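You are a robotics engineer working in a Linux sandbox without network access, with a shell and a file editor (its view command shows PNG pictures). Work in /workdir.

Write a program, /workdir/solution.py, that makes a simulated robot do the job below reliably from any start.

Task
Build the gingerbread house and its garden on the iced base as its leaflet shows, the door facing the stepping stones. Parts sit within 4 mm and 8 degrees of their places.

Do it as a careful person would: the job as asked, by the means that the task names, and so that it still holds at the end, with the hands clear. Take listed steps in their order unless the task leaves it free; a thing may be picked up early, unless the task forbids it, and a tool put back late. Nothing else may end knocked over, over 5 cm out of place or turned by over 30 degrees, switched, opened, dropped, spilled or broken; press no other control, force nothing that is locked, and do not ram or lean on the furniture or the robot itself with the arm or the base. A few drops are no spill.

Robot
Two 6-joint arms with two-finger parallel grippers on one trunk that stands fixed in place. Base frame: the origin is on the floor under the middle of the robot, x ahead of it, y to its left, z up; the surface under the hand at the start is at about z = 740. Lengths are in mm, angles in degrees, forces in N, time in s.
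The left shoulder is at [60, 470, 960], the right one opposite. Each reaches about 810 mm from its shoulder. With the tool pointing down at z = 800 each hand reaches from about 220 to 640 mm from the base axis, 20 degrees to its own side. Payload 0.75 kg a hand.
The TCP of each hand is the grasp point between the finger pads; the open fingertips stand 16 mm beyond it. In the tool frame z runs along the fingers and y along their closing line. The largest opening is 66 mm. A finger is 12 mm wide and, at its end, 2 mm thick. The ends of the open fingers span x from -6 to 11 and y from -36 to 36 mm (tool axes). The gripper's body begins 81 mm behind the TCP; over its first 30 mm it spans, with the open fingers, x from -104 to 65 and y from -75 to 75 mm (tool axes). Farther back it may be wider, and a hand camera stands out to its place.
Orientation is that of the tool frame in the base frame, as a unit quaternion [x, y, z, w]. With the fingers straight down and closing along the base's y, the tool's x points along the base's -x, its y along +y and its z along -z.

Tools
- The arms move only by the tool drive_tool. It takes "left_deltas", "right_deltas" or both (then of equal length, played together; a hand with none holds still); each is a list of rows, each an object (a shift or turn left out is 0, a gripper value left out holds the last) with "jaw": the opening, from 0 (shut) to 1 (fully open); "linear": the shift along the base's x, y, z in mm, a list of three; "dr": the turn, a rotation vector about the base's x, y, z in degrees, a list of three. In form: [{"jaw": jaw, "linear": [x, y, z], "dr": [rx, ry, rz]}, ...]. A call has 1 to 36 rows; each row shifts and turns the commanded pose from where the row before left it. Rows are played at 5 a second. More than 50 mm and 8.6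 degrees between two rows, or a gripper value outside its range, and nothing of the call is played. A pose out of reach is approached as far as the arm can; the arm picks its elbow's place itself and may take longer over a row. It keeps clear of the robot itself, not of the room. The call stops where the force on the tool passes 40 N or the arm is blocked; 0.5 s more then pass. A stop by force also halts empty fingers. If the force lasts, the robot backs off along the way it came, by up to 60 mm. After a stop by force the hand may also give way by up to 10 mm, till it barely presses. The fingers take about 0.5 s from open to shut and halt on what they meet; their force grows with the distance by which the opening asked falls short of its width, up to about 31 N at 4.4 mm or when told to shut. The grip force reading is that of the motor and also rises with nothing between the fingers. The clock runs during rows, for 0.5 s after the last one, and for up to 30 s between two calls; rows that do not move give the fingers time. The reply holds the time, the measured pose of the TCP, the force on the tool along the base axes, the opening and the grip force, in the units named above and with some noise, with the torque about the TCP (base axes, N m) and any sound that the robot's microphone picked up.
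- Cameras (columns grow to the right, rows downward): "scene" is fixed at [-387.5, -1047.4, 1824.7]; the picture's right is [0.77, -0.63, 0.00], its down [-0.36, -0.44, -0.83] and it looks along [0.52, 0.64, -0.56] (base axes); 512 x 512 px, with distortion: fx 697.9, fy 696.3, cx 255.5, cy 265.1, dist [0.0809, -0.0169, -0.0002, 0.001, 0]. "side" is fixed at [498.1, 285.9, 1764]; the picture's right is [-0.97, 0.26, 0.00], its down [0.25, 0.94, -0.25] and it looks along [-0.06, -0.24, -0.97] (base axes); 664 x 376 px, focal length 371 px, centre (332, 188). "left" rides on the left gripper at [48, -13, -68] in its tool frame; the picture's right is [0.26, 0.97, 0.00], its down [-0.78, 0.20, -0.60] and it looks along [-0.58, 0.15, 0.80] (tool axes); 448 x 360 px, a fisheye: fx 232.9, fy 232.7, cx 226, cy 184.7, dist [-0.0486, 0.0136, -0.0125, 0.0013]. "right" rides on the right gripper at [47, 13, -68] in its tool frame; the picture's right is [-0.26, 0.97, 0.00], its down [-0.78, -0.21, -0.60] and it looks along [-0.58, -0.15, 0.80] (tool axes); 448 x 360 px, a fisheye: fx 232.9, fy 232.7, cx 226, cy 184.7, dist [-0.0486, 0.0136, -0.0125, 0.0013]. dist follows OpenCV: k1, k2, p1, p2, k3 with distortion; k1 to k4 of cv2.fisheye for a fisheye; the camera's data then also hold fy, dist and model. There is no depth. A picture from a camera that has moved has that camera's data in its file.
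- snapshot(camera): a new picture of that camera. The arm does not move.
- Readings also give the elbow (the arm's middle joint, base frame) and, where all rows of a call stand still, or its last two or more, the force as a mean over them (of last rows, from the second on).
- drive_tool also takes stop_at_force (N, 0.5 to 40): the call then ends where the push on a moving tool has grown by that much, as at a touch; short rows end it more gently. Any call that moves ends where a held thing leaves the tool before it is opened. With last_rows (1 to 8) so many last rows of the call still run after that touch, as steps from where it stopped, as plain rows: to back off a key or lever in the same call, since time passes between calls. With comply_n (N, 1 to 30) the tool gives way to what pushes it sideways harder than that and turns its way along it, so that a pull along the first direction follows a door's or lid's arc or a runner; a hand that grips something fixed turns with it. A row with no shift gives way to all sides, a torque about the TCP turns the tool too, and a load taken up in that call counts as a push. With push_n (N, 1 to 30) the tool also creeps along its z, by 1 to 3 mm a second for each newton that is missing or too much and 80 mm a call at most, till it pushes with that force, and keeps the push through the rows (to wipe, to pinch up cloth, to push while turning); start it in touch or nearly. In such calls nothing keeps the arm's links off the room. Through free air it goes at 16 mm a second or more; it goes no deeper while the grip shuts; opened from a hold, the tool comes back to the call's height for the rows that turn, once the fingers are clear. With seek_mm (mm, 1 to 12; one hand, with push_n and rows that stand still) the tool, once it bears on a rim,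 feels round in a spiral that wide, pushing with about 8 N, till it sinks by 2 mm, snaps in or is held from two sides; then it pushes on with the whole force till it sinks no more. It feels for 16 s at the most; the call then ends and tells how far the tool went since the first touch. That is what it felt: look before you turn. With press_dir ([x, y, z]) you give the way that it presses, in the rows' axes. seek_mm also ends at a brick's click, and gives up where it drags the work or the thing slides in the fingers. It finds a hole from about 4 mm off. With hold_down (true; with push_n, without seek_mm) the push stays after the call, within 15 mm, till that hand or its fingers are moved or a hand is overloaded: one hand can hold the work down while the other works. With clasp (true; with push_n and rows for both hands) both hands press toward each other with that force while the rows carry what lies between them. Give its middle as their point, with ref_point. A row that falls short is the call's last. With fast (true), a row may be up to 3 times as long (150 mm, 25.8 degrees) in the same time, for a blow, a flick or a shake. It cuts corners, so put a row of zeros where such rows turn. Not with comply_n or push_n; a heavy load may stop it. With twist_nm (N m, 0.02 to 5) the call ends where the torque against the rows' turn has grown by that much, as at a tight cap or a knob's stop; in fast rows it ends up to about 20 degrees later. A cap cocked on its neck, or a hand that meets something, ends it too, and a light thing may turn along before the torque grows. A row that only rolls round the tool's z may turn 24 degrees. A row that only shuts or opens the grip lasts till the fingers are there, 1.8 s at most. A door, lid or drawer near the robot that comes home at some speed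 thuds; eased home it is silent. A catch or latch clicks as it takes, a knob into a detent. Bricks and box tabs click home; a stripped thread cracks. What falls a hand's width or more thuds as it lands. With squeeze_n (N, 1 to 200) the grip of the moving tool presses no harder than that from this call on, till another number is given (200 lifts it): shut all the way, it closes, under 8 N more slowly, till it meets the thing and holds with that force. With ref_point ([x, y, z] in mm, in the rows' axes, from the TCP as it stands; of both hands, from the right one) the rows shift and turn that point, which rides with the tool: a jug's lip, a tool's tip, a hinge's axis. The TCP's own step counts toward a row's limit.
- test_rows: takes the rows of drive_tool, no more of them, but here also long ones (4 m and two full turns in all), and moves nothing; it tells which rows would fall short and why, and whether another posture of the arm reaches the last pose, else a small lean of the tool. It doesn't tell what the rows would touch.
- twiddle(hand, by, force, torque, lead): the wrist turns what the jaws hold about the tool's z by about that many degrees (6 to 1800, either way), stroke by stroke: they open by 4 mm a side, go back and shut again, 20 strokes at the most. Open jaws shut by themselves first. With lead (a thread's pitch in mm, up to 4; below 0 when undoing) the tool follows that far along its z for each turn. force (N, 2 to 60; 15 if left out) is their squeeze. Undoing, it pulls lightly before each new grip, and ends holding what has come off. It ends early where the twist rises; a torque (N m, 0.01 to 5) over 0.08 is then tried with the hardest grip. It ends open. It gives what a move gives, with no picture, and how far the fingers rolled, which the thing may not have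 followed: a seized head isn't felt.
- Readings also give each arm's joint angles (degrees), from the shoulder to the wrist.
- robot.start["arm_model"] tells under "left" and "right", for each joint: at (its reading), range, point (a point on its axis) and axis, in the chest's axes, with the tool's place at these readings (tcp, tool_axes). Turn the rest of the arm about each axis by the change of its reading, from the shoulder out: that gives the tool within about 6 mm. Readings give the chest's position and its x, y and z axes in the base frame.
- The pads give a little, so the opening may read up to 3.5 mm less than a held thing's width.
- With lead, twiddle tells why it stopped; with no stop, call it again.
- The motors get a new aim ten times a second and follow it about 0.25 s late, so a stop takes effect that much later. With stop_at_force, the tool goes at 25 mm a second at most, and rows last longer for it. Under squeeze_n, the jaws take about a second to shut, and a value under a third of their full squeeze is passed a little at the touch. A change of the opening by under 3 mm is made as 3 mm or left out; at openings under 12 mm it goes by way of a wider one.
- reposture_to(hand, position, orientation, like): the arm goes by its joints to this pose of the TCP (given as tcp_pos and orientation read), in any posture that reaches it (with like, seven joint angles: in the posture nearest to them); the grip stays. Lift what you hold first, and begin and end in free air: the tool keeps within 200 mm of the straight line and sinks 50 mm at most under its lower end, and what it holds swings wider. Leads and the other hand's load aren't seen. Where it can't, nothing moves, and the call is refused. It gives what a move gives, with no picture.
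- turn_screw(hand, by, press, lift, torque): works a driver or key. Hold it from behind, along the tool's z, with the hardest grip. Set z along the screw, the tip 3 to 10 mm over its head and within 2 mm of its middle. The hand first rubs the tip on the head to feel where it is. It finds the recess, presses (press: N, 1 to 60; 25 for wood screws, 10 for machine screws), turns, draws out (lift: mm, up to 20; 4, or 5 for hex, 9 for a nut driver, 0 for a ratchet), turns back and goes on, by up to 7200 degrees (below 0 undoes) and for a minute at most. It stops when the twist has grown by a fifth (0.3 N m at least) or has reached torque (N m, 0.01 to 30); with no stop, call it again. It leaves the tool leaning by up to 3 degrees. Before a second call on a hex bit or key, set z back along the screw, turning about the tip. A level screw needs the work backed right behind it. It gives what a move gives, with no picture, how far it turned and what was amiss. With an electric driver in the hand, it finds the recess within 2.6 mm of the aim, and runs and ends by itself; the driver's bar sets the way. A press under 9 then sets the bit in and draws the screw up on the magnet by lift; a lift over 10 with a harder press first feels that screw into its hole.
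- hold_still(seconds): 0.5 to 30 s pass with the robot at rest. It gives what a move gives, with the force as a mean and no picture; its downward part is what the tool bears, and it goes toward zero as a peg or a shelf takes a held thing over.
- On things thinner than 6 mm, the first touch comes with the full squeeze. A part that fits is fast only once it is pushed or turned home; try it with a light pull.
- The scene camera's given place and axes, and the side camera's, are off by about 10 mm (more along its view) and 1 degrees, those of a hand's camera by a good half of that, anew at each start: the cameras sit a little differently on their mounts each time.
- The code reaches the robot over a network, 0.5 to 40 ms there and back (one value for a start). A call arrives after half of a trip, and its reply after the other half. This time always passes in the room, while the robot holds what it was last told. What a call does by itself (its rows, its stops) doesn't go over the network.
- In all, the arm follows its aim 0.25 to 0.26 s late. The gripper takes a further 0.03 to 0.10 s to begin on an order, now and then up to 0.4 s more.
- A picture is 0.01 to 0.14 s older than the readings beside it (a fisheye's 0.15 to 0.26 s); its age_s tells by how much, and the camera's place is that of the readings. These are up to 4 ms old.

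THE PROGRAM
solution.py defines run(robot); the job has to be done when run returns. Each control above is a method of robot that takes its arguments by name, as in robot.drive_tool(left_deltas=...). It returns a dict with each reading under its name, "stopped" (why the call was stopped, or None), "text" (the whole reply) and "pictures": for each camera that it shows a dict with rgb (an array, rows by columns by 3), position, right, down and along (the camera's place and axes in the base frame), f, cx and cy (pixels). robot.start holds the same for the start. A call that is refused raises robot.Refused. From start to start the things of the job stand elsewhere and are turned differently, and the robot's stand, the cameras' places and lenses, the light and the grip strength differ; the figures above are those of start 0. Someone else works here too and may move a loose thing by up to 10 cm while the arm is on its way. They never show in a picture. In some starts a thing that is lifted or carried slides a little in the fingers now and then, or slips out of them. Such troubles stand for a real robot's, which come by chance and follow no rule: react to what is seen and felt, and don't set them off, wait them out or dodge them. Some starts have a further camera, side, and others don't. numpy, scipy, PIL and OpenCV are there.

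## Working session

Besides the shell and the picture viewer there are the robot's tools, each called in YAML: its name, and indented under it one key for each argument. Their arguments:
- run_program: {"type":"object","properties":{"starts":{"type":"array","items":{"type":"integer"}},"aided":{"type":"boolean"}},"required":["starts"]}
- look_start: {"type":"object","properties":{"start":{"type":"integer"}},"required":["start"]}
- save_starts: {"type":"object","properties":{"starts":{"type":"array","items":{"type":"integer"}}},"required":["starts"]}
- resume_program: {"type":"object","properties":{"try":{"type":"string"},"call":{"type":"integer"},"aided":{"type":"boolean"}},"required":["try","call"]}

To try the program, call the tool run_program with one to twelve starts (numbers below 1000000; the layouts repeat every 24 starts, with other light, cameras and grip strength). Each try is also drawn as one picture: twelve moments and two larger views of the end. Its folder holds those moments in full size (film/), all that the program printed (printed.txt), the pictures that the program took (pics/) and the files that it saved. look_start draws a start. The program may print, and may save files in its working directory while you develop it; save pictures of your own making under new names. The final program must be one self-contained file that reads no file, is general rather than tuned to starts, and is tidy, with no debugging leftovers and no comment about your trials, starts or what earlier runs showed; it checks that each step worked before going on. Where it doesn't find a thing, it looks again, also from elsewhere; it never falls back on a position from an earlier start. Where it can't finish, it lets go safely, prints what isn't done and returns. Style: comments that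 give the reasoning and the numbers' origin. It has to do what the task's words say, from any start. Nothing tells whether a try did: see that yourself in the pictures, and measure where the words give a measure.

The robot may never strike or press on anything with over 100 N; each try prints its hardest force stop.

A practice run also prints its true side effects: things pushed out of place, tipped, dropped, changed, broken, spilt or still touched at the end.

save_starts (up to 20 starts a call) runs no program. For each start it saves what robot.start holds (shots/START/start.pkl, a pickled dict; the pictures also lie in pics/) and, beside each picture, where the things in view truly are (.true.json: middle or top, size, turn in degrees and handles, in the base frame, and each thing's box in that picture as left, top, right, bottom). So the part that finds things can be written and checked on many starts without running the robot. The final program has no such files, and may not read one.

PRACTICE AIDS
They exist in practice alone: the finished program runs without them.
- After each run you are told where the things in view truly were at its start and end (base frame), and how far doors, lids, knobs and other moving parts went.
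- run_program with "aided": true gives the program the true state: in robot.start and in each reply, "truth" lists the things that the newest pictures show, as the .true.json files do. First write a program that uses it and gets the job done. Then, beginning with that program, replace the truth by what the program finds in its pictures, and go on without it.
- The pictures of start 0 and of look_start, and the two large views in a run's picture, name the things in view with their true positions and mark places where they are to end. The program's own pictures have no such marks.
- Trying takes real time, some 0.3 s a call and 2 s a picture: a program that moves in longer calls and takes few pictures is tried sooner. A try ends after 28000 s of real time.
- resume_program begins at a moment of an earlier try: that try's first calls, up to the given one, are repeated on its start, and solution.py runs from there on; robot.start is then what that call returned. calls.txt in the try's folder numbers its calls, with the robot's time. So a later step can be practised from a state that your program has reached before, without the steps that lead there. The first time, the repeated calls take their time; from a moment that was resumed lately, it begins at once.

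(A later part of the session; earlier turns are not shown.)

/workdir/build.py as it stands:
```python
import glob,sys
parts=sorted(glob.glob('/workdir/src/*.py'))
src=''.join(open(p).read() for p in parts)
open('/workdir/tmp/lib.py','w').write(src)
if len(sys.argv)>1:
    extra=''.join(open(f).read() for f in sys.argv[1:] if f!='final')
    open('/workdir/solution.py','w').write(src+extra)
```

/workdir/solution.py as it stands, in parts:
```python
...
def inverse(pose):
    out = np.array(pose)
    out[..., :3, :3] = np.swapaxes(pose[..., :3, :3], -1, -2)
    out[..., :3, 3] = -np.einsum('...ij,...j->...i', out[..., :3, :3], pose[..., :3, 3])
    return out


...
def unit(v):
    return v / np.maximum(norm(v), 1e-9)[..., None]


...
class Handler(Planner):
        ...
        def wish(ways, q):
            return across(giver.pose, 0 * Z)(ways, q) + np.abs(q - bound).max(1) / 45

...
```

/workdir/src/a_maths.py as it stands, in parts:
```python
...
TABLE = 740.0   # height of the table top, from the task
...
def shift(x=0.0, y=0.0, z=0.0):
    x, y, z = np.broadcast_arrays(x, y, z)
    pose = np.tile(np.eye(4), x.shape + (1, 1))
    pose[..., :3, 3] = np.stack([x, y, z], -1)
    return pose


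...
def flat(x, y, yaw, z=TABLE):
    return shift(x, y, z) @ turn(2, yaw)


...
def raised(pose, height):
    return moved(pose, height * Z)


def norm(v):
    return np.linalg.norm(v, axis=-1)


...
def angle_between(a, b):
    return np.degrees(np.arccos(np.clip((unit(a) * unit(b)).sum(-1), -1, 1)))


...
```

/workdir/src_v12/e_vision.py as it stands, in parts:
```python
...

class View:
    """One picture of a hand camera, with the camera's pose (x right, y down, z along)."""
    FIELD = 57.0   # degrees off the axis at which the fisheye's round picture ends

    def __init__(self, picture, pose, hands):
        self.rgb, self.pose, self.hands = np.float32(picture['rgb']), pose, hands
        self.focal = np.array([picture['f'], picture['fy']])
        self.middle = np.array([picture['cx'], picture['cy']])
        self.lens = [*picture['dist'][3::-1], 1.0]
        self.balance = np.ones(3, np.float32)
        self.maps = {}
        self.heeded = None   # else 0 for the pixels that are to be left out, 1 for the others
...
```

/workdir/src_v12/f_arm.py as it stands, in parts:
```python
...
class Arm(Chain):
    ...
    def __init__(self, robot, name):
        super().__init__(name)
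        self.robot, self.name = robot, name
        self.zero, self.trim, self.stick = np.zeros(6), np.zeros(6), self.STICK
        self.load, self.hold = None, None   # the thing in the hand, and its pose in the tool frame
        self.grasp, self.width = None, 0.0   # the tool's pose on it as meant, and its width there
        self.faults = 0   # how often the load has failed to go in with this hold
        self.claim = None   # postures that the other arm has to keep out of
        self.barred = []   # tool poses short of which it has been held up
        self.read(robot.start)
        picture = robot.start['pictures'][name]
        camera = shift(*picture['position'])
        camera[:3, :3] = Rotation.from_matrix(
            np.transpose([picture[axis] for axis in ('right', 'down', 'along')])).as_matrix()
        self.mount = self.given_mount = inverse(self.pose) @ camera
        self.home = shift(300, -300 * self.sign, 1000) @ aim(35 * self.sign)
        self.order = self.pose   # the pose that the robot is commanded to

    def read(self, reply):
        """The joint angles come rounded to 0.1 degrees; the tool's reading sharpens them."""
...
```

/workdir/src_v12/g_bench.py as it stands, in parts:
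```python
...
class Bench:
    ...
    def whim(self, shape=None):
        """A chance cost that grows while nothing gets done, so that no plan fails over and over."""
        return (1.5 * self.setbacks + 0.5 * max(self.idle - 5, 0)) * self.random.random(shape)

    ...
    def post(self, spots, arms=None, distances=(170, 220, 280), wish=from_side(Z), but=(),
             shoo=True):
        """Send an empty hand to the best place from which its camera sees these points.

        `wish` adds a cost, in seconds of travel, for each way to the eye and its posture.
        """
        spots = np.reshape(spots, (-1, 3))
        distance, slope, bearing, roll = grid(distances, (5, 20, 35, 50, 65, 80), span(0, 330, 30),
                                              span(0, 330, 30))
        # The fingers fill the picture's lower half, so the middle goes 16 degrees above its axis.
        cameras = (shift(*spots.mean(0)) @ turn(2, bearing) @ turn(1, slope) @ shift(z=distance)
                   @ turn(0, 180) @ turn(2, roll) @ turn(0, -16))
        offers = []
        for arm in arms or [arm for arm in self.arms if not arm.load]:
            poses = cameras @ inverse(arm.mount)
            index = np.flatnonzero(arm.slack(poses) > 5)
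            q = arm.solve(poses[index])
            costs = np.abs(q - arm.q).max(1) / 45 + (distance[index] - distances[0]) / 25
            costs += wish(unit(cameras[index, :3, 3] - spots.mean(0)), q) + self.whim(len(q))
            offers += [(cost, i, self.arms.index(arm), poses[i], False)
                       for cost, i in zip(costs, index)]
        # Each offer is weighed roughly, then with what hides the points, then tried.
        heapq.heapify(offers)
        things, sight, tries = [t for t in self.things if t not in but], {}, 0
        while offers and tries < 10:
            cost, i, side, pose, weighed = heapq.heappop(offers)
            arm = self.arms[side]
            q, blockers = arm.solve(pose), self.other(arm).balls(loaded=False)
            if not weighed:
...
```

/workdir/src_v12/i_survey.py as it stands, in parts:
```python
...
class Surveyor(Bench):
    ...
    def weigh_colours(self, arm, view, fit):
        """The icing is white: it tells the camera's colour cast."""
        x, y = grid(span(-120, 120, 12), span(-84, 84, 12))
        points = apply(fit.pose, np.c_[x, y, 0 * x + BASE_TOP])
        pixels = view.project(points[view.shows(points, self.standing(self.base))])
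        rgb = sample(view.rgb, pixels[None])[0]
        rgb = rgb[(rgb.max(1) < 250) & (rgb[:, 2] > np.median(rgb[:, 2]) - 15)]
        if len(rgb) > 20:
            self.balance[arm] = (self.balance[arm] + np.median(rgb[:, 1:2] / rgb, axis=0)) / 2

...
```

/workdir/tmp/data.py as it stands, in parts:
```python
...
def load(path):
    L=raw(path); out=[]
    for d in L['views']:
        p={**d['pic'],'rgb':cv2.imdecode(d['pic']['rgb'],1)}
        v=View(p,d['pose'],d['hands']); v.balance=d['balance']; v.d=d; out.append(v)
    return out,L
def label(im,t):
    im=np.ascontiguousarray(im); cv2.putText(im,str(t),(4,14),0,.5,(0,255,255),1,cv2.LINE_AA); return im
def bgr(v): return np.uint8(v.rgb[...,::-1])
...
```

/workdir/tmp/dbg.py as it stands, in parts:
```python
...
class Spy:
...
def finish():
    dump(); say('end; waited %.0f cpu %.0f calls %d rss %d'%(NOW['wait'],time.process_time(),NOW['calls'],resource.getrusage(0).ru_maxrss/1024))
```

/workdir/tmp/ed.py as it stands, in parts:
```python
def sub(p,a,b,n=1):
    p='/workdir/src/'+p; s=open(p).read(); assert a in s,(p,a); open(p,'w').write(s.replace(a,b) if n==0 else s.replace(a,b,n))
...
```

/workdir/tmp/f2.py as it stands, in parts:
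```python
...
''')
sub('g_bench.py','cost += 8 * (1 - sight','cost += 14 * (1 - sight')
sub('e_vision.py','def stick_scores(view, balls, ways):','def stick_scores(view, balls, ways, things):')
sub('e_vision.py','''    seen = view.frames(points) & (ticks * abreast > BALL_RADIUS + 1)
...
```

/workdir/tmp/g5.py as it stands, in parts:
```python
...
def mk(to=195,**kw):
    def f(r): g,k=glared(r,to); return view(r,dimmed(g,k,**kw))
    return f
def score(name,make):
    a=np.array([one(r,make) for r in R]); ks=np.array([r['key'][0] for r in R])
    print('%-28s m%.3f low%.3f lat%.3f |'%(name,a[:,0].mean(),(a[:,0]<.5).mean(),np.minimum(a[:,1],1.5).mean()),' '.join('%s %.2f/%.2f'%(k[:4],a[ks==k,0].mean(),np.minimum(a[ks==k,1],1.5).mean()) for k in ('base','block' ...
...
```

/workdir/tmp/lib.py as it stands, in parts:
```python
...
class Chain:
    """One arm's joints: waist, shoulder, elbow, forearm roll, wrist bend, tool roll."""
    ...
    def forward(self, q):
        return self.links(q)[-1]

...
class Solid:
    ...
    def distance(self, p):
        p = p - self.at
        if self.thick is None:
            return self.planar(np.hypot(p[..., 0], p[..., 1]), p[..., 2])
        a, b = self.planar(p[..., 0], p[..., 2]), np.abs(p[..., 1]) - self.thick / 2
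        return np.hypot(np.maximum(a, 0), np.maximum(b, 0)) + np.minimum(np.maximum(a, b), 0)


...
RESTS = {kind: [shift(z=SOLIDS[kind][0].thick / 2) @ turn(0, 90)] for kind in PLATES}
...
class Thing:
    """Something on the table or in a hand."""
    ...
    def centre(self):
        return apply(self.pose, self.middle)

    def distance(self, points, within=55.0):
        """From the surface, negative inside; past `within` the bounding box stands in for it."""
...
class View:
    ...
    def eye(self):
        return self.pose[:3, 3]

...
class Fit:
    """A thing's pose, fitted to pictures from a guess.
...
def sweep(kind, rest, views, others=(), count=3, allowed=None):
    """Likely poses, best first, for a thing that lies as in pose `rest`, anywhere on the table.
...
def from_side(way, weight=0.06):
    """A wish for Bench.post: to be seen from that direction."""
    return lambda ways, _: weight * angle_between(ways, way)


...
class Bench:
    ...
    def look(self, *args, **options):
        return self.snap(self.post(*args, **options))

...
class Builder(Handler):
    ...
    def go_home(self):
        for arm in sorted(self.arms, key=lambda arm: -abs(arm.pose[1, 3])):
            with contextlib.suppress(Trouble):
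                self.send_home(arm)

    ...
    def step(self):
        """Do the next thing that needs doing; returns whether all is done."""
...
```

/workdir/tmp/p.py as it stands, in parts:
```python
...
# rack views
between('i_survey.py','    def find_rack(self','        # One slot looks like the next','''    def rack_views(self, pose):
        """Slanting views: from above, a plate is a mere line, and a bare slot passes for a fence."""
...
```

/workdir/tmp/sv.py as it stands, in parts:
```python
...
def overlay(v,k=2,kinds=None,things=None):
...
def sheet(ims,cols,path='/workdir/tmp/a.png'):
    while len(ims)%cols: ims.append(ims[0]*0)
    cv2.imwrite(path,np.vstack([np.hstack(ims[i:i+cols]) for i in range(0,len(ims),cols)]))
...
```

```bash
cd /workdir; python3 -c "
import cv2,glob,numpy as np,os
R={}
for d in sorted(glob.glob('runs/*_start*'))+sorted(glob.glob('shots/*')):
    s=int(d.split('start')[-1]) if 'runs' in d else int(d.split('/')[-1])
    for c in ('left','right'):
        fs=glob.glob(d+'/pics/000_%s.png'%c)
        if fs and (s,c) not in R:
            i=cv2.imread(fs[0]); R[s,c]=(round(float((i[...,1]>249).mean()),3),int(np.median(i[...,0])))
for c in ('left','right'):
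    a=sorted([(v,k[0]) for k,v in R.items() if k[1]==c]); print(c,len(a),a[len(a)//2],a[-7:])
"
cd tmp; cat dbg.py; sed -n 60,200p e16.py; cat > g6.py <<'E'
from g4 import *
def dimmed(rgb,tint=(0.74,0.70,0.55),gain=2.0,lo=215,kg=.25):
    rgb=np.float32(rgb)
    red,green,blue=np.moveaxis(np.log(rgb+14),-1,0)
    r,g,b=np.moveaxis(np.clip((rgb-[232,232,lo])/[18,18,250-lo],0,1),-1,0)
    white=np.float32(b*g)
    green=green+g*(1-white)*np.maximum(blue+kg-green,0)
    red=red+r*np.maximum(green+.9*(green-blue)-red,0)
    w=white*cv2.GaussianBlur(white,(0,0),1)**2
    return np.uint8(np.clip(np.exp(np.dstack([red,green,blue])+w[...,None]*tint)/gain-14,0,255))
import g5; g5.dimmed=lambda g,k,**kw:dimmed(g,**kw)
if __name__=='__main__':
    for s in sys.argv[1:]: g5.score(s,eval('g5.mk(%s)'%s))
E
(OMP_NUM_THREADS=1 timeout 560 python3 g6.py "" "tint=(.55,.55,.55),gain=1.7" "tint=(.64,.6,.48),gain=1.85" > oa.txt & OMP_NUM_THREADS=1 timeout 560 python3 g6.py "tint=(.54,.5,.38),gain=1.7" "tint=(.6,.58,.5),gain=1.8" "to=155,tint=(.64,.6,.48),gain=1.85" > ob.txt; wait); cat oa.txt ob.txt
```

```text
left 111 ((0.0, 66), 23) [((0.007, 75), 1007), ((0.01, 76), 8), ((0.015, 75), 2), ((0.02, 78), 181), ((0.033, 74), 194), ((0.042, 82), 155), ((0.053, 78), 147)]
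right 111 ((0.002, 84), 19) [((0.031, 91), 161), ((0.035, 93), 17), ((0.064, 100), 12), ((0.066, 97), 10), ((0.075, 99), 1019), ((0.095, 105), 165), ((0.532, 199), 196)]


# ---- development only ----
import resource, pickle, time, traceback, os
np.set_printoptions(precision=2,suppress=True,linewidth=170)
NOTE=open('note.txt','w'); T0=time.time(); VIEWS=[]; MOVES=[]; NOW={'t':0,'calls':0,'wait':0}
def say(*a): print('[%4.0f %4.0f %3d]'%(time.time()-T0,NOW['t'],len(VIEWS)),*a,file=NOTE,flush=True)
class Spy:
    def __init__(s,r): s.r=r; s.start=r.start; s.Refused=r.Refused
    def __getattr__(s,n):
        def f(**kw):
            t=time.time()
            try: r=getattr(s.r,n)(**kw)
            except s.Refused as e: say('REFUSED',n,str(e)[:110]); raise
            NOW['wait']+=time.time()-t; NOW['calls']+=1; NOW['t']=r.get('t',NOW['t']); NOW['last']=r
            if r.get('stopped'): say('STOP',r['stopped'])
            return r
        return f
def wrap_method(cls,name):
    def deco(g):
        f=getattr(cls,name); setattr(cls,name,lambda s,*a,**k:g(f,s,*a,**k))
    return deco
@wrap_method(Bench,'snap')
def _(f,s,arm):
    v=f(s,arm); v.index=len(VIEWS); r=NOW['last']; p=r['pictures'][arm.name]
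    VIEWS.append(dict(pic={**p,'rgb':cv2.imencode('.png',p['rgb'])[1]},pose=v.pose,hands=v.hands,balance=v.balance,arm=arm.name,reading=arm.reading,zero=arm.zero,mount=arm.mount,truth=r.get('truth'),
        things=[(t.kind,t.pose.copy(),t.seat is not None,any(a.load is t for a in s.arms)) for t in s.things],call=NOW['calls'],t=NOW['t']))
    return v
@wrap_method(Arm,'follow')
def _(f,s,path,*a,**k):
    q0=s.q; f(s,path,*a,**k); MOVES.append((s.name,q0,path[-1],s.q,s.trim.copy(),np.diff(np.vstack([q0,path]),axis=0)[-1],len(path)))
DONE=[0,0]
def dump():
    while DONE[0]<len(VIEWS):
        a,b=DONE[0],min(DONE[0]+90,len(VIEWS)); pickle.dump(dict(views=VIEWS[a:b],moves=MOVES[DONE[1]:]),open('log_%04d.pkl'%a,'wb')); DONE[:]=b,len(MOVES); VIEWS[a:b]=[0]*(b-a)
def finish():
    dump(); say('end; waited %.0f cpu %.0f calls %d rss %d'%(NOW['wait'],time.process_time(),NOW['calls'],resource.getrusage(0).ru_maxrss/1024))
@wrap_method(Planner,'todo')
def _(f,s): return [p for p in f(s) if p[0] not in SKIP]
@wrap_method(Builder,'step')
def _(f,s):
    if NOW['t']>LIMIT[0] or s.setbacks>MAXSET[0]: raise TimeoutError('time')
    if len(VIEWS)-DONE[0]>60: dump()
    try: return f(s)
    except Trouble: raise
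    except Exception: say(traceback.format_exc()); raise
def layout(robot):
    b=[t for t in robot.start['truth'] if 'base' in t['name']][0]['centre']
    return min(BASES,key=lambda k:norm(np.array(BASES[k])-b[:2]))
HOUSE=['wall','window gable','door gable','roof','candy stick']; GARDEN=[k for k in RESTS if k not in HOUSE]
def run(robot):
    setup(robot); b=Builder(Spy(robot))
    try: b.work(); b.wind_up(); after(b); say('TODO',[k for k,_ in b.todo()])
    except Exception: say(traceback.format_exc()); b.snap(b.arms[0])
    finish()
BASES={0: (505, 56), 1: (556, 67), 2: (472, 41), 3: (449, 77), 4: (506, 42), 5: (544, 73), 6: (509, 30), 7: (552, -20), 8: (552, -70), 9: (447, -7), 10: (509, -70), 11: (556, -12), 12: (566, 28), 13: (527, -49), 14: (538, 37), 15: (531, -86), 16: (632, -109), 17: (537, 42), 18: (535, -165), 19: (536, -48), 20: (538, -41), 21: (538, 41), 22: (539, 89), 23: (563, -21)}
                             m0.702 low0.086 lat0.373 | base 0.89/0.24 bloc 0.58/0.24 roof 0.73/0.20 loll 0.57/0.49 stem 0.64/0.58 wall 0.70/0.33 fenc 0.70/0.24 cap 0.70/0.35 cand 0.67/0.45
tint=(.55,.55,.55),gain=1.7  m0.695 low0.110 lat0.362 | base 0.90/0.23 bloc 0.45/0.36 roof 0.73/0.21 loll 0.61/0.46 stem 0.64/0.55 wall 0.71/0.30 fenc 0.72/0.20 cap 0.70/0.29 cand 0.68/0.43
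tint=(.64,.6,.48),gain=1.85  m0.709 low0.064 lat0.351 | base 0.90/0.23 bloc 0.57/0.22 roof 0.74/0.19 loll 0.60/0.48 stem 0.64/0.56 wall 0.70/0.29 fenc 0.71/0.23 cap 0.70/0.29 cand 0.67/0.43
tint=(.54,.5,.38),gain=1.7   m0.713 low0.067 lat0.354 | base 0.89/0.24 bloc 0.59/0.24 roof 0.74/0.22 loll 0.61/0.45 stem 0.64/0.58 wall 0.71/0.32 fenc 0.72/0.24 cap 0.70/0.24 cand 0.68/0.42
tint=(.6,.58,.5),gain=1.8    m0.705 low0.073 lat0.353 | base 0.90/0.23 bloc 0.55/0.23 roof 0.73/0.20 loll 0.59/0.48 stem 0.65/0.55 wall 0.70/0.30 fenc 0.72/0.19 cap 0.69/0.29 cand 0.67/0.42
to=155,tint=(.64,.6,.48),gain=1.85 m0.733 low0.032 lat0.280 | base 0.88/0.21 bloc 0.70/0.17 roof 0.74/0.17 loll 0.67/0.31 stem 0.70/0.39 wall 0.71/0.34 fenc 0.70/0.19 cap 0.76/0.20 cand 0.73/0.27
```

```bash
cd /workdir/tmp; cat > e_glare.py <<'E'
from ed import *
sub('e_vision.py','''

class View:
    """One picture''','''

def dimmed(rgb):
    """An overexposed picture at about the usual brightness, with a guess at what has burnt out.

    Red burns out first, then green. Most things here are some shade of brown, in which red exceeds
    green about as green exceeds blue. Where blue has gone too, the thing is far brighter yet, and
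    is given a tint that passes for any of the pale colours; as glare spills a pixel over an edge,
    the rim of such a patch is left as it is. In sRGB a gain scales the value plus 14.
    """
    rgb = np.float32(rgb)
    red, green, blue = np.moveaxis(np.log(rgb + 14), -1, 0)
    burnt = np.clip((rgb - [232, 232, 215]) / [18, 18, 35], 0, 1)
    pale = burnt[..., 1] * burnt[..., 2]
    green = green + burnt[..., 1] * (1 - pale) * np.maximum(blue + 0.25 - green, 0)
    red = red + burnt[..., 0] * np.maximum(green + 0.9 * (green - blue) - red, 0)
    tint = np.multiply.outer(pale * cv2.GaussianBlur(pale, (0, 0), 1) ** 2, [0.54, 0.5, 0.38])
    return np.clip(np.exp(np.dstack([red, green, blue]) + tint) / 1.7 - 14, 0, 255)


class View:
    """One picture''')
sub('f_arm.py','''        self.mount = self.given_mount = inverse(self.pose) @ camera
''','''        self.mount = self.given_mount = inverse(self.pose) @ camera
        # A camera keeps its exposure. Set right, it burns out no more than the icing and the paper.
        self.dazzled = (picture['rgb'][..., 1] >= 250).mean() > 0.22
''')
sub('g_bench.py','''['pictures'][arm.name]
        hands =''','''['pictures'][arm.name]
        if arm.dazzled:
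            picture = {**picture, 'rgb': dimmed(picture['rgb'])}
        hands =''')
sub('g_bench.py','''        spots = np.reshape(spots, (-1, 3))
        distance, slope''','''        spots = np.reshape(spots, (-1, 3))
        if any(arm.dazzled for arm in self.arms):   # the other camera stands in, even from afar
            distances = (*distances, 400, 480)
        distance, slope''')
sub('g_bench.py','''            costs += wish(unit(cameras[index, :3, 3] - spots.mean(0)), q) + self.whim(len(q))
''','''            costs += wish(unit(cameras[index, :3, 3] - spots.mean(0)), q) + self.whim(len(q))
            costs += 14 * arm.dazzled
''')
sub('i_survey.py','''        if len(rgb) > 20:
''','''        if len(rgb) > 20 and not arm.dazzled:
''')
E
python3 e_glare.py
cat > s2.py <<'E'
GLARE={}
def setup(robot):
    LIMIT[0]=4200; MAXSET[0]=8
E
python3 - <<'E'
s=open('/workdir/tmp/dbg.py').read()
s=s.replace("cv2.imencode('.png',p['rgb'])[1]}","cv2.imencode('.png',np.uint8(v.rgb))[1]}")
open('/workdir/tmp/dbg.py','w').write(s)
E
sed -i 's/LIMIT\[0\]=4200/LIMIT[0]=900/' s2.py; cd ..; awk 'length>100' src/*.py; python3 build.py tmp/dbg.py tmp/e16.py tmp/s2.py; python3 -c "import ast;ast.parse(open('solution.py').read())"; grep -n "dazzled" src/*.py
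```

```text
src/f_arm.py:37:        self.dazzled = (picture['rgb'][..., 1] >= 250).mean() > 0.22
src/g_bench.py:170:        if arm.dazzled:
src/g_bench.py:188:        if any(arm.dazzled for arm in self.arms):   # the other camera stands in, even from afar
src/g_bench.py:202:            costs += 14 * arm.dazzled
src/i_survey.py:75:        if len(rgb) > 20 and not arm.dazzled:
```

run_program:
  starts: [196]
  aided: true

```text
start 196: the program ran to its end; ended at 943 s after 629 calls; force stops 0; side effects: none; picture: runs/046_start196/film.png
truly, at the start (base frame, mm): iced base middle [506.0, 42.0, 749.0], turned 92.0 degrees; side wall middle [536.0, 318.0, 775.0], turned -81.0 degrees; footed tree half middle [449.0, 350.0, 779.0], turned -81.0 degrees; pointed tree half middle [462.0, 261.0, 782.0], turned -81.0 degrees; side wall middle [577.0, 324.0, 775.0], turned -81.0 degrees; footed tree half middle [503.0, 267.0, 779.0], turned -81.0 degrees; pointed tree half middle [489.0, 356.0, 782.0], turned -81.0 degrees; door gable middle [658.0, 336.0, 791.0], turned -81.0 degrees; window gable middle [617.0, 330.0, 791.0], turned -81.0 degrees; chocolate fence middle [405.0, 364.0, 764.0], turned -81.0 degrees; chocolate fence middle [415.0, 299.0, 764.0], turned -81.0 degrees; chocolate fence middle [425.0, 234.0, 764.0], turned -81.0 degrees; lollipop middle [324.0, -1.0, 747.0], turned 147.0 degrees; roof panel middle [547.0, -183.0, 755.0], turned -24.0 degrees; lollipop middle [680.0, -104.0, 747.0], turned -105.0 degrees; roof panel middle [658.0, -200.0, 755.0], turned 0.0 degrees
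truly, at the end (base frame, mm): iced base middle [328.0, 39.0, 749.0], turned 94.0 degrees; side wall middle [305.0, -40.0, 779.0], turned 3.0 degrees; footed tree half middle [449.0, 350.0, 779.0], turned -81.0 degrees; pointed tree half middle [462.0, 261.0, 782.0], turned -81.0 degrees; side wall middle [299.0, 44.0, 779.0], turned 3.0 degrees; footed tree half middle [503.0, 267.0, 779.0], turned -81.0 degrees; pointed tree half middle [489.0, 356.0, 782.0], turned -81.0 degrees; door gable middle [658.0, 336.0, 791.0], turned -81.0 degrees; window gable middle [262.0, 0.0, 803.0], turned -86.0 degrees; chocolate fence middle [405.0, 364.0, 764.0], turned -81.0 degrees; chocolate fence middle [415.0, 299.0, 764.0], turned -81.0 degrees; chocolate fence middle [425.0, 234.0, 764.0], turned -81.0 degrees; lollipop middle [338.0, 274.0, 747.0], turned -57.0 degrees; roof panel middle [547.0, -183.0, 755.0], turned -24.0 degrees; lollipop middle [680.0, -104.0, 747.0], turned -105.0 degrees; roof panel middle [658.0, -200.0, 755.0], turned 0.0 degrees
```

```bash
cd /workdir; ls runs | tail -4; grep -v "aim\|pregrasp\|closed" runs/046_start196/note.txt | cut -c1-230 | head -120
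```

```text
044_start198
044_start199
044_start200
046_start196
[ 214  166  23] confirm roof [ 539. -183.  757.] 0.64 True m0.96 n239 [ 2.  -0.1  0.2  0.1 -0.6  0.3] 1
[ 248  191  27] confirm roof [ 650. -198.  758.] 0.6 False m0.45 n477 [-2.2  1.8  0.9 -1.   0.5  1.2] 2
[ 302  223  29] confirm candy stick [ 369. -231.  764.] 0.77 True m0.52 n276 [-0.  -0.1 -0.  -0.1 -0.2  0.1] 2
[ 318  234  30] confirm lollipop [320.   1. 749.] 0.71 True m1.00 n72 [ 1.7 -0.9 -0.   2.2 -0.1  0.3] 1
[ 348  254  32] confirm lollipop [ 824. -173.  745.] 0.0 False m0.00 n81 [ 0.4 -1.2 -0.   0.9 -6.2 -3.6] 2
[ 359  267  33] confirm lollipop [ 672. -104.  747.] 0.64 True m0.82 n90 [-0.6 -0.4 -0.  -2.2  2.6 -0.7] 1
[ 372  276  34] confirm cap [ 293. -264.  768.] 0.8 True m0.92 n28 [ 1.9  1.1 -0.3  0.1 -0.1 -0.1] 1
[ 409  303  38] confirm stem [ 640. -193.  762.] 0.48 False m0.57 n148 [ 0.  -0.1  0.2 -0.5 -0.5  0.3] 2
[ 437  325  42] confirm stem [ 665. -148.  762.] 0.39 False m0.30 n135 [ 0.1  0.5  0.7  0.4 -0.7  0.5] 2
[ 458  338  44] confirm stem [ 653. -209.  747.] 0.53 False m0.47 n173 [-0.3 -0.2 -0.  -0.2  0.1  0.5] 2
[ 471  338  44] prepare missing ['roof', 'stem'] ['base [501.  43. 749.]', 'leaflet [838.  40. 875.]', 'rack [533. 316. 746.]', 'block [ 345. -216.  750.]', 'roof [ 541. -183.  757.]', 'candy stick [ 369. -232.  768.]', 'lollipop 
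[ 538  399  53] follow base [501.  43. 749.]m0.81 n1149 [ 0.7  0.4  1.   0.  -0.  -0.4]
[ 538  399  53] follow rack [534. 320. 746.]m0.79 n514 [ 1.   3.9  0.3  0.   0.  -0. ]
[ 540  399  53] follow block [ 345. -216.  750.]m0.18 n1055 [1.1 1.5 0.  0.  0.  0.9]
[ 540  399  53] sight_base m0.00 n0 [0. 0. 0.]
[ 540  399  53] review done
[ 554  410  54] confirm roof [ 650. -200.  758.] 0.61 True m0.90 n231 [ 1.5 -1.7  0.1 -1.7 -0.2 -0.8] 1
[ 570  422  56] confirm stem [714. 235. 763.] 0.5 False m0.50 n108 [-0.   0.  -0.2 -0.1 -0.  -0.8] 2
[ 585  435  58] confirm stem [ 158. -510.  762.] 0.38 False m0.43 n104 [0.1 0.  0.5 0.2 0.9 0.2] 2
[ 610  452  60] confirm stem [512. 274. 781.] 0.53 False m0.43 n97 [ 0.1 -0.4 -0.  -0.6  0.7 -0.4] 2
[ 622  461  62] confirm stem [413. 222. 781.] 0.38 False m0.40 n143 [-0.1 -0.2  0.2 -0.2 -0.1 -0. ] 2
[ 642  474  64] confirm stem [419. 222. 768.] 0.49 False m0.33 n132 [-6.3 -2.2 -2.3  1.8  0.3 -2.6] 2
[ 655  484  66] confirm stem [487. 243. 768.] 0.42 False m0.35 n170 [-7.  -2.  -2.  -0.4  2.4 -2.7] 2
[ 675  498  68] confirm stem [714. 234. 766.] 0.47 False m0.43 n163 [ 0.3  0.1 -0.1 -0.2  0.   0.2] 2
[ 675  498  68] take_stock missing ['stem']
[ 688  507  69] inspect lollipop [320.   1. 747.]m1.00 n78 [-1.6  0.1  0.   3.2  0.7 -0.1]
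[ 711  524  71]   gauge v1  try0 m1.00 n23 [-0.8 -0.4 -0.2  0.  -0.  -0. ] sc [0.63] turn 1 
[ 711  524  71] pick True lollipop [319.   1. 770.] left tilt 22 gap 20.8 slack 30
[ 725  534  72]   gauge v1  try0 m1.00 n23 [-0.8  0.2  0.6 -0.  -0.   0. ] sc [0.57] turn 0 
[ 741  543  72] put_down [318. 264. 751.]
[ 746  547  73] inspect lollipop [334. 274. 747.]m1.00 n85 [-0.6  0.1  0.  -2.8  0.6  0.6]
[ 779  570  74] drag base [316.  38. 749.] [-180.    0.   -0.]
[ 841  621  80] find_holder base [325.  40. 748.] 94
[ 849  626  81] inspect wall [535. 319. 774.]m0.72 n119 [ 2.5  0.1 -0.9  0.5 -0.6 -0.1]
[ 881  647  83]   gauge v1  try0 m0.64 n61 [ 0.1  0.   1.   0.  -0.5  0.3] 
[ 881  647  83] pick True wall [534. 320. 795.] left tilt 10 gap 5.1 slack 35
[ 913  665  84]   gauge v1  try1 m0.70 n59 [-0.  -0.   4.4  2.4 -5.1  1.8] 
[ 932  675  86]   gauge v2  try0 m0.55 n206 [-0.7  0.3 -0.4 -0.4  5.4  0. ] 
[ 932  675  86] lower wall left tilt 16 slack 24
[ 948  684  88]   gauge v2  try0 m0.54 n199 [ 0.1  0.3 -0.1 -0.5 -0.   0. ] AT [ 1.   0.8  9.1  0.2 -3.3 -0. ]
[ 963  691  90]   gauge v2  try0 m0.59 n175 [-0.1  0.2 -0.3 -0.7  1.2 -0. ] AT [-0.4  0.5  6.6 -0.4 -1.1  0.2]
[ 974  695  92]   gauge v2  try0 m0.62 n206 [-0.   0.3  0.1 -0.9 -0.2 -0. ] 
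[ 974  695  92] lower wall left tilt 11 slack 21
[ 990  703  94]   gauge v2  try0 m0.55 n205 [ 0.1  0.4 -0.   0.3 -1.6  0.3] AT [ 1.9  0.8 10.3  1.2 -2.9 -0.1]
[1003  709  96]   gauge v2  try0 m0.56 n205 [ 0.   0.2 -0.1  0.5 -0.5  0.4] 
[1003  709  96] lower wall left tilt 15 slack 21
[1017  716  98]   gauge v2  try0 m0.48 n197 [-0.1  0.2  0.6  0.9 -1.2  0.8] AT [ 0.6  0.9  9.1  0.6 -2.7 -0.3]
[1030  723 100]   gauge v2  try0 m0.62 n170 [ 0.1  0.2 -1.1 -0.1  1.6  0.2] AT [-0.6  0.6  5.9 -0.8 -1.6  0.3]
[1039  728 102]   gauge v2  try0 m0.60 n206 [-0.1  0.2  0.5 -0.1  0.2  0.1] 
[1039  728 102] lower wall left tilt 14 slack 23
[1054  735 104]   gauge v2  try0 m0.50 n196 [-0.2  0.2  0.9  0.1 -1.3  0.6] AT [ 2.2  1.   8.9  0.2 -3.9 -0.2]
[1066  742 106]   gauge v2  try0 m0.60 n183 [ 0.1  0.1 -0.1 -0.   0.3  0.2] AT [-0.5  0.8  7.4  0.  -0.4  0.4]
[1076  747 108]   gauge v2  try0 m0.58 n205 [ 0.1  0.2 -0.1  0.5 -0.   0.3] 
[1076  747 108] lower wall left tilt 12 slack 22
[1087  754 110]   gauge v2  try0 m0.62 n193 [-0.   0.2 -0.2 -0.3 -0.1  0.3] AT [ 0.4  0.7  8.3 -0.6 -4.   0.1]
[1101  760 112]   gauge v2  try0 m0.58 n180 [ 0.1  0.2  0.  -0.   0.3  0.2] AT [-0.6  0.8  7.1  0.4 -0.4  0.3]
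[1109  764 114]   gauge v2  try0 m0.60 n207 [-0.1  0.1  0.5  1.1  0.2  0.5] 
[1109  764 114] lower wall left tilt 12 slack 21
[1124  772 116]   gauge v2  try0 m0.52 n196 [ 0.1  0.1 -0.2  0.9 -0.9  0.6] AT [ 1.3  0.9  9.  -0.1 -2.7 -0.1]
[1135  779 118]   gauge v2  try0 m0.58 n170 [-0.2  0.1  0.1  0.4  1.4  0.2] AT [-0.2  0.4  5.4 -0.3 -1.4  0.4]
[1143  783 120]   gauge v2  try0 m0.57 n166 [ 0.   0.1  0.4  0.5 -0.2  0.2] AT [-0.  -0.7 -0.3  0.1  0.3 -0.1]
[1152  790 122] verify SEATED wall [301. -38. 778.]m0.30 n203 [-0.8 -0.2 -0.5 -0.3  0.1 -0.9]
[1161  796 123] inspect wall [575. 324. 773.]m0.76 n124 [ 3.1 -1.4 -1.1 -0.6  0.   0.3]
[1192  820 125]   gauge v1  try0 m0.68 n57 [ 0.2 -0.1 -0.  -1.2 -1.9 -0.1] 
[1192  820 125] pick True wall [573. 326. 795.] left tilt 20 gap 4.3 slack 29
[1218  832 126]   gauge v1  try0 m0.69 n57 [-0.7  0.2  3.4  1.2 -5.6  2.1] 
[1233  840 128]   gauge v2  try0 m0.64 n198 [-0.2 -0.2 -3.1  0.6  7.2  0.3] 
[1233  840 128] lower wall left tilt 27 slack 37
[1250  850 130]   gauge v2  try0 m0.59 n177 [ 0.2  0.1  0.9  0.2  0.1 -0.1] AT [-3.1  0.9  8.6 -0.2  4.3  0.1]
[1262  855 132]   gauge v2  try0 m0.62 n158 [ 0.  -0.1 -0.3  0.3 -0.6  0.3] AT [ 0.1  1.7  5.3  0.4  0.7 -0.2]
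[1272  859 134]   gauge v2  try0 m0.61 n158 [ 0.3 -0.2 -0.6  0.5 -0.5  0.4] AT [ 0.2 -0.3  0.1  0.2  0.4 -0.1]
[1283  866 136] verify SEATED wall [296.  45. 778.]m0.30 n203 [ 0.2  0.   0.  -0.2 -0.6 -0.5]
[1289  872 137] inspect window gable [615. 330. 789.]m0.77 n162 [ 2.8 -0.8 -1.2  0.1 -0.1  0.2]
[1310  891 139]   gauge v1  try0 m0.66 n51 [ 0.6 -0.2  1.9 -0.8 -0.8 -0.2] 
[1310  891 139] pick True window gable [614. 332. 806.] left tilt 10 gap 4.8 slack 18
[1332  903 140]   gauge v1  try0 m0.67 n51 [ 0.2 -0.4 -0.1 -1.  -0.1  0. ] 
[1351  913 142]   gauge v2  try0 m0.70 n231 [-3.1  0.1  1.4 -0.6  1.  -0.3] 
[1351  913 142] lower window gable left tilt 9 slack 40
[1362  920 144]   gauge v2  try0 m0.65 n229 [ 0.1 -0.2 -0.1 -0.5  0.1 -0.1] AT [ 0.2 -0.8 47.1 -0.2  0.2 -0.2]
[1374  926 146]   gauge v2  try0 m0.69 n203 [ 1.2 -0.5  0.6 -0.3  0.6  0.9] AT [-1.3 -1.3 21.9 -0.3  0.5 -1.1]
[1384  929 148]   gauge v2  try0 m0.62 n198 [ 0.1 -0.1 -0.4 -0.5 -1.2  0.4] AT [-0.4  0.  19.1  0.1 -0.9  0.4]
[1403  935 150]   gauge v2  try0 m0.61 n192 [ 0.7 -0.4 -0.2 -0.8 -0.   0.3] AT [ 0.5  0.3  0.4  0.4 -0.2  0.3]
[1416  942 152] verify SEATED window gable [259.  -0. 802.]m0.60 n250 [-0.3 -0.2  0.4  0.5  0.4  0.1]
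[1416  942 152] Traceback (most recent call last):
  File "solution.py", line 3155, in run
    try: b.work(); b.wind_up(); after(b); say('TODO',[k for k,_ in b.todo()])
         ~~~~~~^^
  File "solution.py", line 3007, in work
    if self.step():
       ~~~~~~~~~^^
  File "solution.py", line 3064, in <lambda>
    f=getattr(cls,name); setattr(cls,name,lambda s,*a,**k:g(f,s,*a,**k))
                                                          ~^^^^^^^^^^^^
  File "solution.py", line 3144, in _
    if NOW['t']>LIMIT[0] or s.setbacks>MAXSET[0]: raise TimeoutError('time')
                                                  ^^^^^^^^^^^^^^^^^^^^^^^^^^
TimeoutError: time

[1418  943 153] end; waited 1245 cpu 177 calls 629 rss 436
```

```bash
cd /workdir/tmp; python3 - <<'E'
from sv import *
V,L=load('046_start196')
print([(i,v.d['arm'][0]) for i,v in enumerate(V[:54])])
T=[Thing(a,p) for a,p,_,_ in V[53].d['things']]
ims=[label(overlay(V[i],1,['block','base'],T),'%d %s %s'%(i,V[i].d['arm'],V[i].eye.round())) for i in [10,11,12,13,14,46,47,48]]
sheet(ims,4)
E
```

```text
[(0, 'l'), (1, 'l'), (2, 'l'), (3, 'l'), (4, 'r'), (5, 'r'), (6, 'r'), (7, 'r'), (8, 'l'), (9, 'l'), (10, 'l'), (11, 'l'), (12, 'l'), (13, 'l'), (14, 'l'), (15, 'l'), (16, 'l'), (17, 'l'), (18, 'l'), (19, 'l'), (20, 'l'), (21, 'l'), (22, 'l'), (23, 'l'), (24, 'l'), (25, 'l'), (26, 'l'), (27, 'l'), (28, 'l'), (29, 'l'), (30, 'r'), (31, 'r'), (32, 'l'), (33, 'l'), (34, 'l'), (35, 'l'), (36, 'l'), (37, 'l'), (38, 'l'), (39, 'l'), (40, 'l'), (41, 'l'), (42, 'l'), (43, 'l'), (44, 'l'), (45, 'l'), (46, 'l'), (47, 'l'), (48, 'l'), (49, 'l'), (50, 'l'), (51, 'l'), (52, 'l'), (53, 'l')]
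```

View /workdir/tmp/a.png

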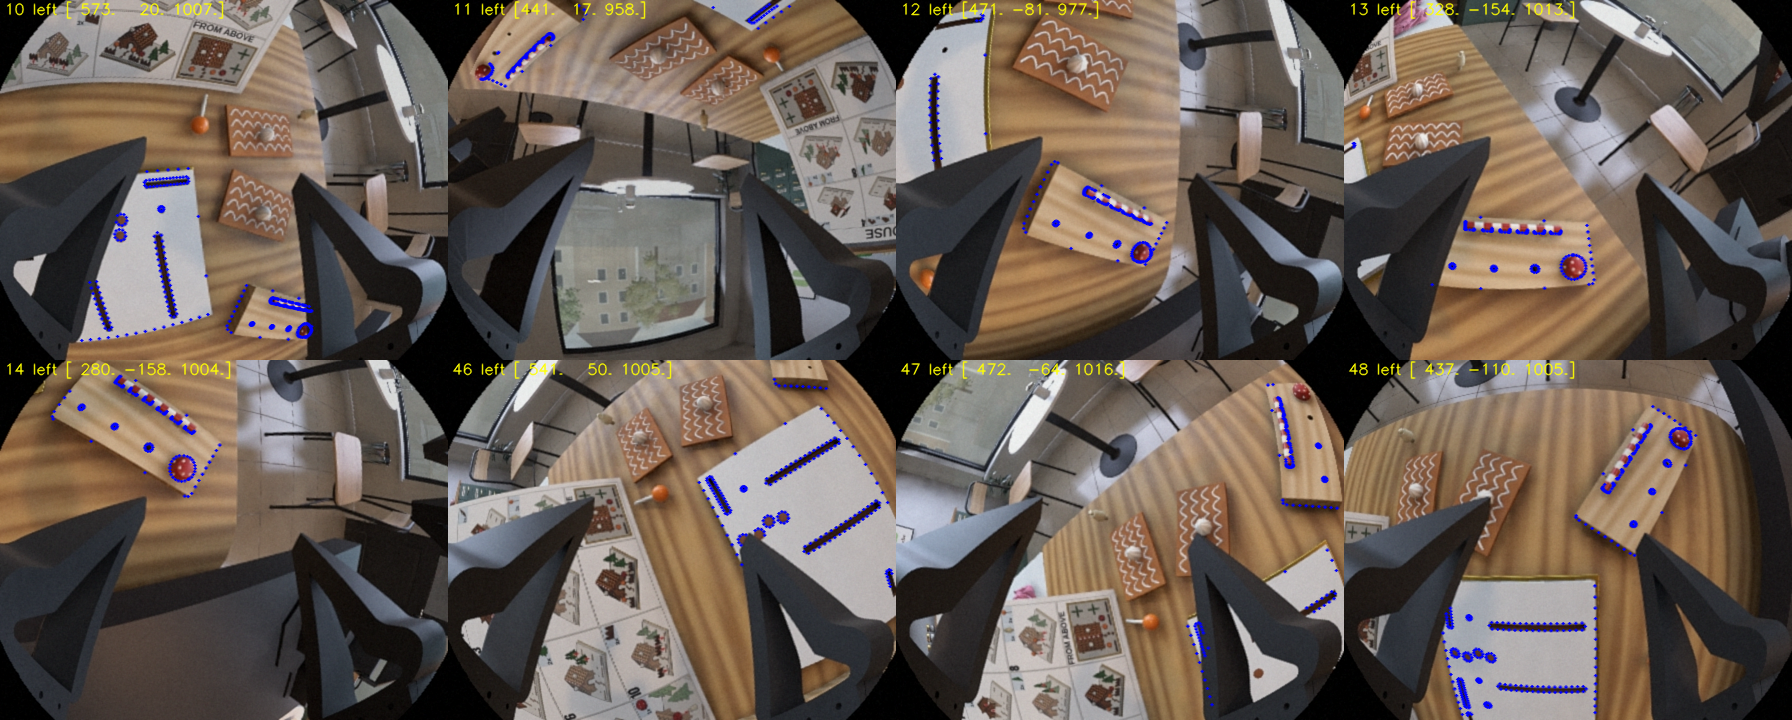

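```bash
cd /workdir; cat > tmp/e40.py <<'E'
def run(robot):
    b=Builder(Spy(robot)); b.go_home(); a=b.arms[1]
    b.far_end=760
    for spot,way,d in (((660,-360),Z,(260,300,340)),((690,-290),Z,(170,220,280)),((690,-290),Z-0.55*X,(170,220,280)),((690,-290),Z-0.7*Y,(170,220,280)),((690,-290),Z+0.7*Y-.4*X,(170,220,280)),((480,-420),Z,(260,300,340)),((280,-330),Z,(260,300,340)),((660,-130),Z,(260,300,340))):
        with contextlib.suppress(Trouble): b.look([*spot,TABLE+20],[a],d,from_side(way,.15))
    finish()
E
python3 build.py tmp/dbg.py tmp/e40.py
```

```text
(no output)
```

run_program:
  starts: [196]
  aided: true

```text
start 196: the program ran to its end; ended at 54 s after 36 calls; force stops 0; side effects: none; picture: runs/047_start196/film.png
truly, at the start (base frame, mm): iced base middle [506.0, 42.0, 749.0], turned 92.0 degrees; side wall middle [536.0, 318.0, 775.0], turned -81.0 degrees; footed tree half middle [449.0, 350.0, 779.0], turned -81.0 degrees; pointed tree half middle [462.0, 261.0, 782.0], turned -81.0 degrees; side wall middle [577.0, 324.0, 775.0], turned -81.0 degrees; footed tree half middle [503.0, 267.0, 779.0], turned -81.0 degrees; pointed tree half middle [489.0, 356.0, 782.0], turned -81.0 degrees; door gable middle [658.0, 336.0, 791.0], turned -81.0 degrees; window gable middle [617.0, 330.0, 791.0], turned -81.0 degrees; chocolate fence middle [405.0, 364.0, 764.0], turned -81.0 degrees; chocolate fence middle [415.0, 299.0, 764.0], turned -81.0 degrees; chocolate fence middle [425.0, 234.0, 764.0], turned -81.0 degrees; lollipop middle [324.0, -1.0, 747.0], turned 147.0 degrees; roof panel middle [547.0, -183.0, 755.0], turned -24.0 degrees; lollipop middle [680.0, -104.0, 747.0], turned -105.0 degrees; roof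 panel middle [658.0, -200.0, 755.0], turned 0.0 degrees
truly, at the end (base frame, mm): iced base middle [506.0, 42.0, 749.0], turned 92.0 degrees; side wall middle [536.0, 318.0, 775.0], turned -81.0 degrees; footed tree half middle [449.0, 350.0, 779.0], turned -81.0 degrees; pointed tree half middle [462.0, 261.0, 782.0], turned -81.0 degrees; side wall middle [577.0, 324.0, 775.0], turned -81.0 degrees; footed tree half middle [503.0, 267.0, 779.0], turned -81.0 degrees; pointed tree half middle [489.0, 356.0, 782.0], turned -81.0 degrees; door gable middle [658.0, 336.0, 791.0], turned -81.0 degrees; window gable middle [617.0, 330.0, 791.0], turned -81.0 degrees; chocolate fence middle [405.0, 364.0, 764.0], turned -81.0 degrees; chocolate fence middle [415.0, 299.0, 764.0], turned -81.0 degrees; chocolate fence middle [425.0, 234.0, 764.0], turned -81.0 degrees; lollipop middle [324.0, -1.0, 747.0], turned 147.0 degrees; roof panel middle [547.0, -183.0, 755.0], turned -24.0 degrees; lollipop middle [680.0, -104.0, 747.0], turned -105.0 degrees; roof panel middle [658.0, -200.0, 755.0], turned 0.0 degrees
```

```bash
cd /workdir/tmp; python3 - <<'E'
from sv import *
V,L=load('047_start196')
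sheet([label(bgr(v),'%d %s'%(i,v.eye.round())) for i,v in enumerate(V)],4)
E
```

```text
(no output)
```

View /workdir/tmp/a.png

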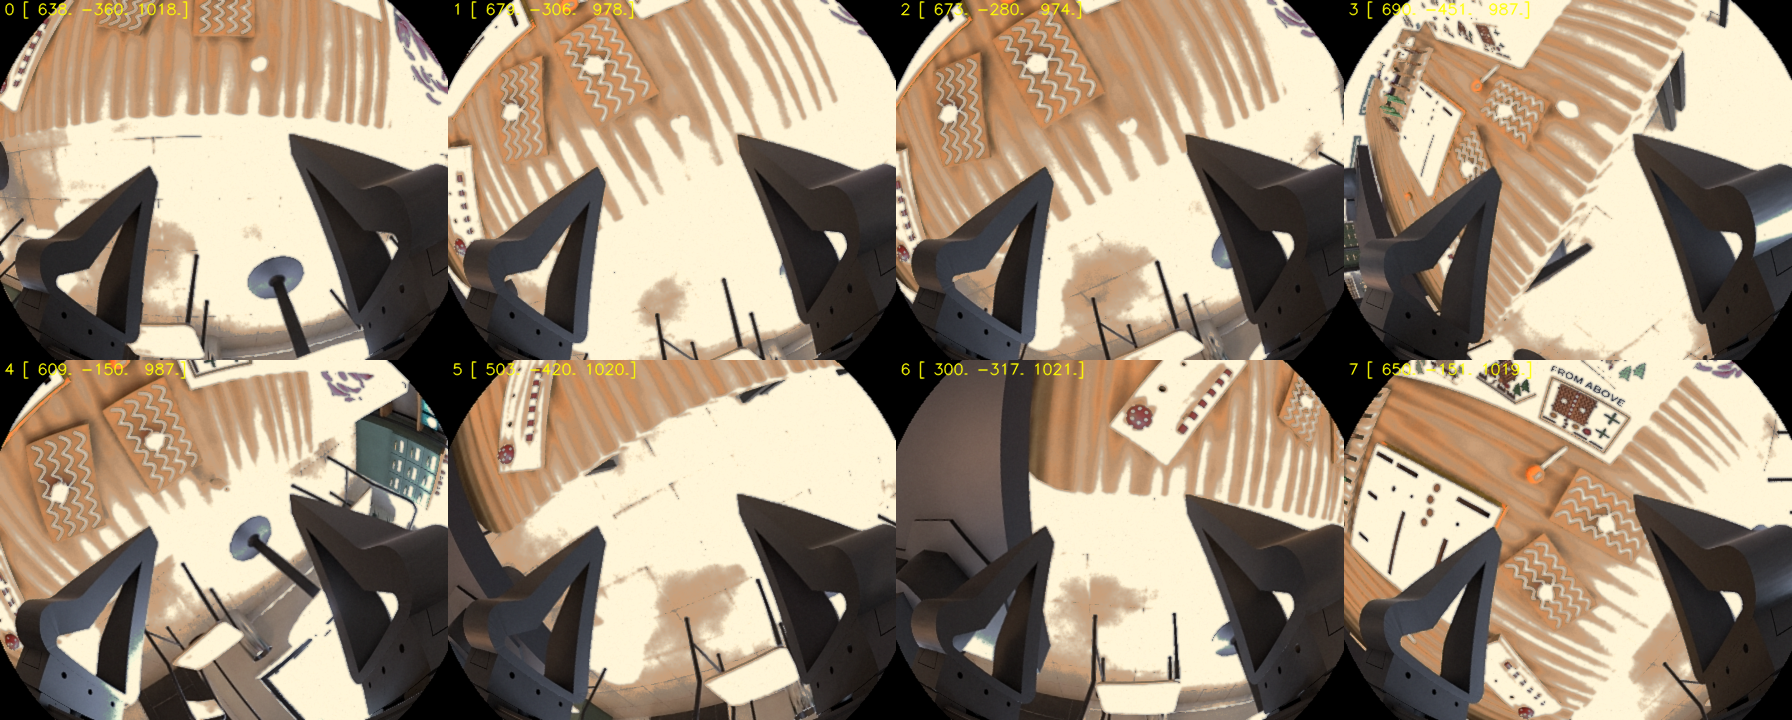

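```bash
cd /workdir/tmp; cat > g7.py <<'E'
from sv import *
V,L=load('046_start196'); W,_=load('047_start196')
last=[v for v in V if v.d['arm']=='right'][-1].d
for v in W: v.pose=Chain('right').forward(v.d['reading']+last['zero'])@last['mount']
T=[Thing(a,p) for a,p,_,_ in V[68].d['things']]
def allowed(g):
    low=g*[1,1,0]+(TABLE+3)*Z; return np.all([t.distance(low,4)>=4 for t in T],axis=0)
for name,vs in (('047 0',[W[0],W[5],W[6],W[7]]+V[8:10]),('047 3',[W[3],W[5],W[6],W[7]]+V[8:10]),('047 1',[W[1],W[5],W[6],W[7]]+V[8:10]),('left',V[8:18])):
    for rest in RESTS['stem'][::-1]:
        print(name,round(rest[2,2]),[tuple(map(int,Thing('stem',p).centre)) for p in sweep('stem',raised(rest,TABLE),vs,T,4,allowed)])
P=sweep('stem',raised(RESTS['stem'][-1],TABLE),[W[0]],T,4,allowed)
for p in P[:1]:
  for rest in RESTS['stem']:
    if abs(rest[2,2])<.9: continue
    g=flat(*Thing('stem',p).centre[:2],0)@rest; print(g[:3,3],g[2,2])
    for n,v in [('r%d'%i,W[i]) for i in range(5)]+[('l%d'%i,V[i]) for i in (10,11,13,46,47,48)]:
        f=Fit('stem',g,[v],[3,3,1,1.5,1.5,3],T,shift(*Thing('stem',g).centre)); print('  ',n,round(norm(v.eye-g[:3,3])),round(angle_between(v.eye-g[:3,3],Z)),round(f.match,2),f.count,f.step.round(1))
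E
python3 g7.py
```

```text
047 0 1 [(695, -297, 762), (788, -185, 762), (849, -495, 762), (834, -179, 762)]
047 0 0 [(695, -297, 748), (793, -191, 748), (733, -191, 748), (692, -335, 748)]
047 3 1 [(693, -302, 762), (825, -174, 762), (695, -286, 762), (849, -495, 762)]
047 3 0 [(693, -286, 748), (693, -340, 748), (583, 217, 748), (820, -179, 748)]
047 1 1 [(693, -299, 762), (663, -281, 762), (788, -185, 762), (754, -447, 762)]
047 1 0 [(761, -441, 748), (793, -191, 748), (820, -204, 748), (663, -286, 748)]
left 1 [(170, -337, 762), (450, -134, 762), (709, 243, 762), (673, -99, 762)]
left 0 [(162, -351, 748), (810, -174, 748), (365, -265, 748), (689, -103, 748)]
[ 695.6 -297.6  740. ] 1.0
   r0 288 15 0.6 67 [-2.   0.2 -0.2  0.9 -2.   0. ]
   r1 239 4 0.41 72 [-1.2  1.  -0.1 -1.2  2.3  0.5]
   r2 238 9 0.35 69 [-0.8  0.5  0.1 -1.   1.   0.1]
   r3 284 31 0.8 75 [-1.3 -0.8 -0.9  2.9  0.8  0.5]
   r4 314 36 0.51 73 [-1.   7.5 -0.8 -1.4 -0.5  0.2]
   l10 433 52 0.88 80 [-5.6  0.9 -0.6 -0.3 -0.4  0.3]
   l11 460 62 0.72 82 [-6.3 -4.8 -0.2 -0.2 -0.8  0. ]
   l13 480 55 0.54 80 [-5.  -0.5 -1.  -0.2 -0.7  0. ]
   l46 464 55 0.79 80 [-3.5  0.1 -0.5 -0.6 -0.1 -0.1]
   l47 425 49 0.71 79 [-3.8 -1.4 -0.3 -0.8 -0.7  0.3]
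   l48 415 50 0.75 79 [-4.2  1.4 -0.6  0.4 -1.1  0.2]
```

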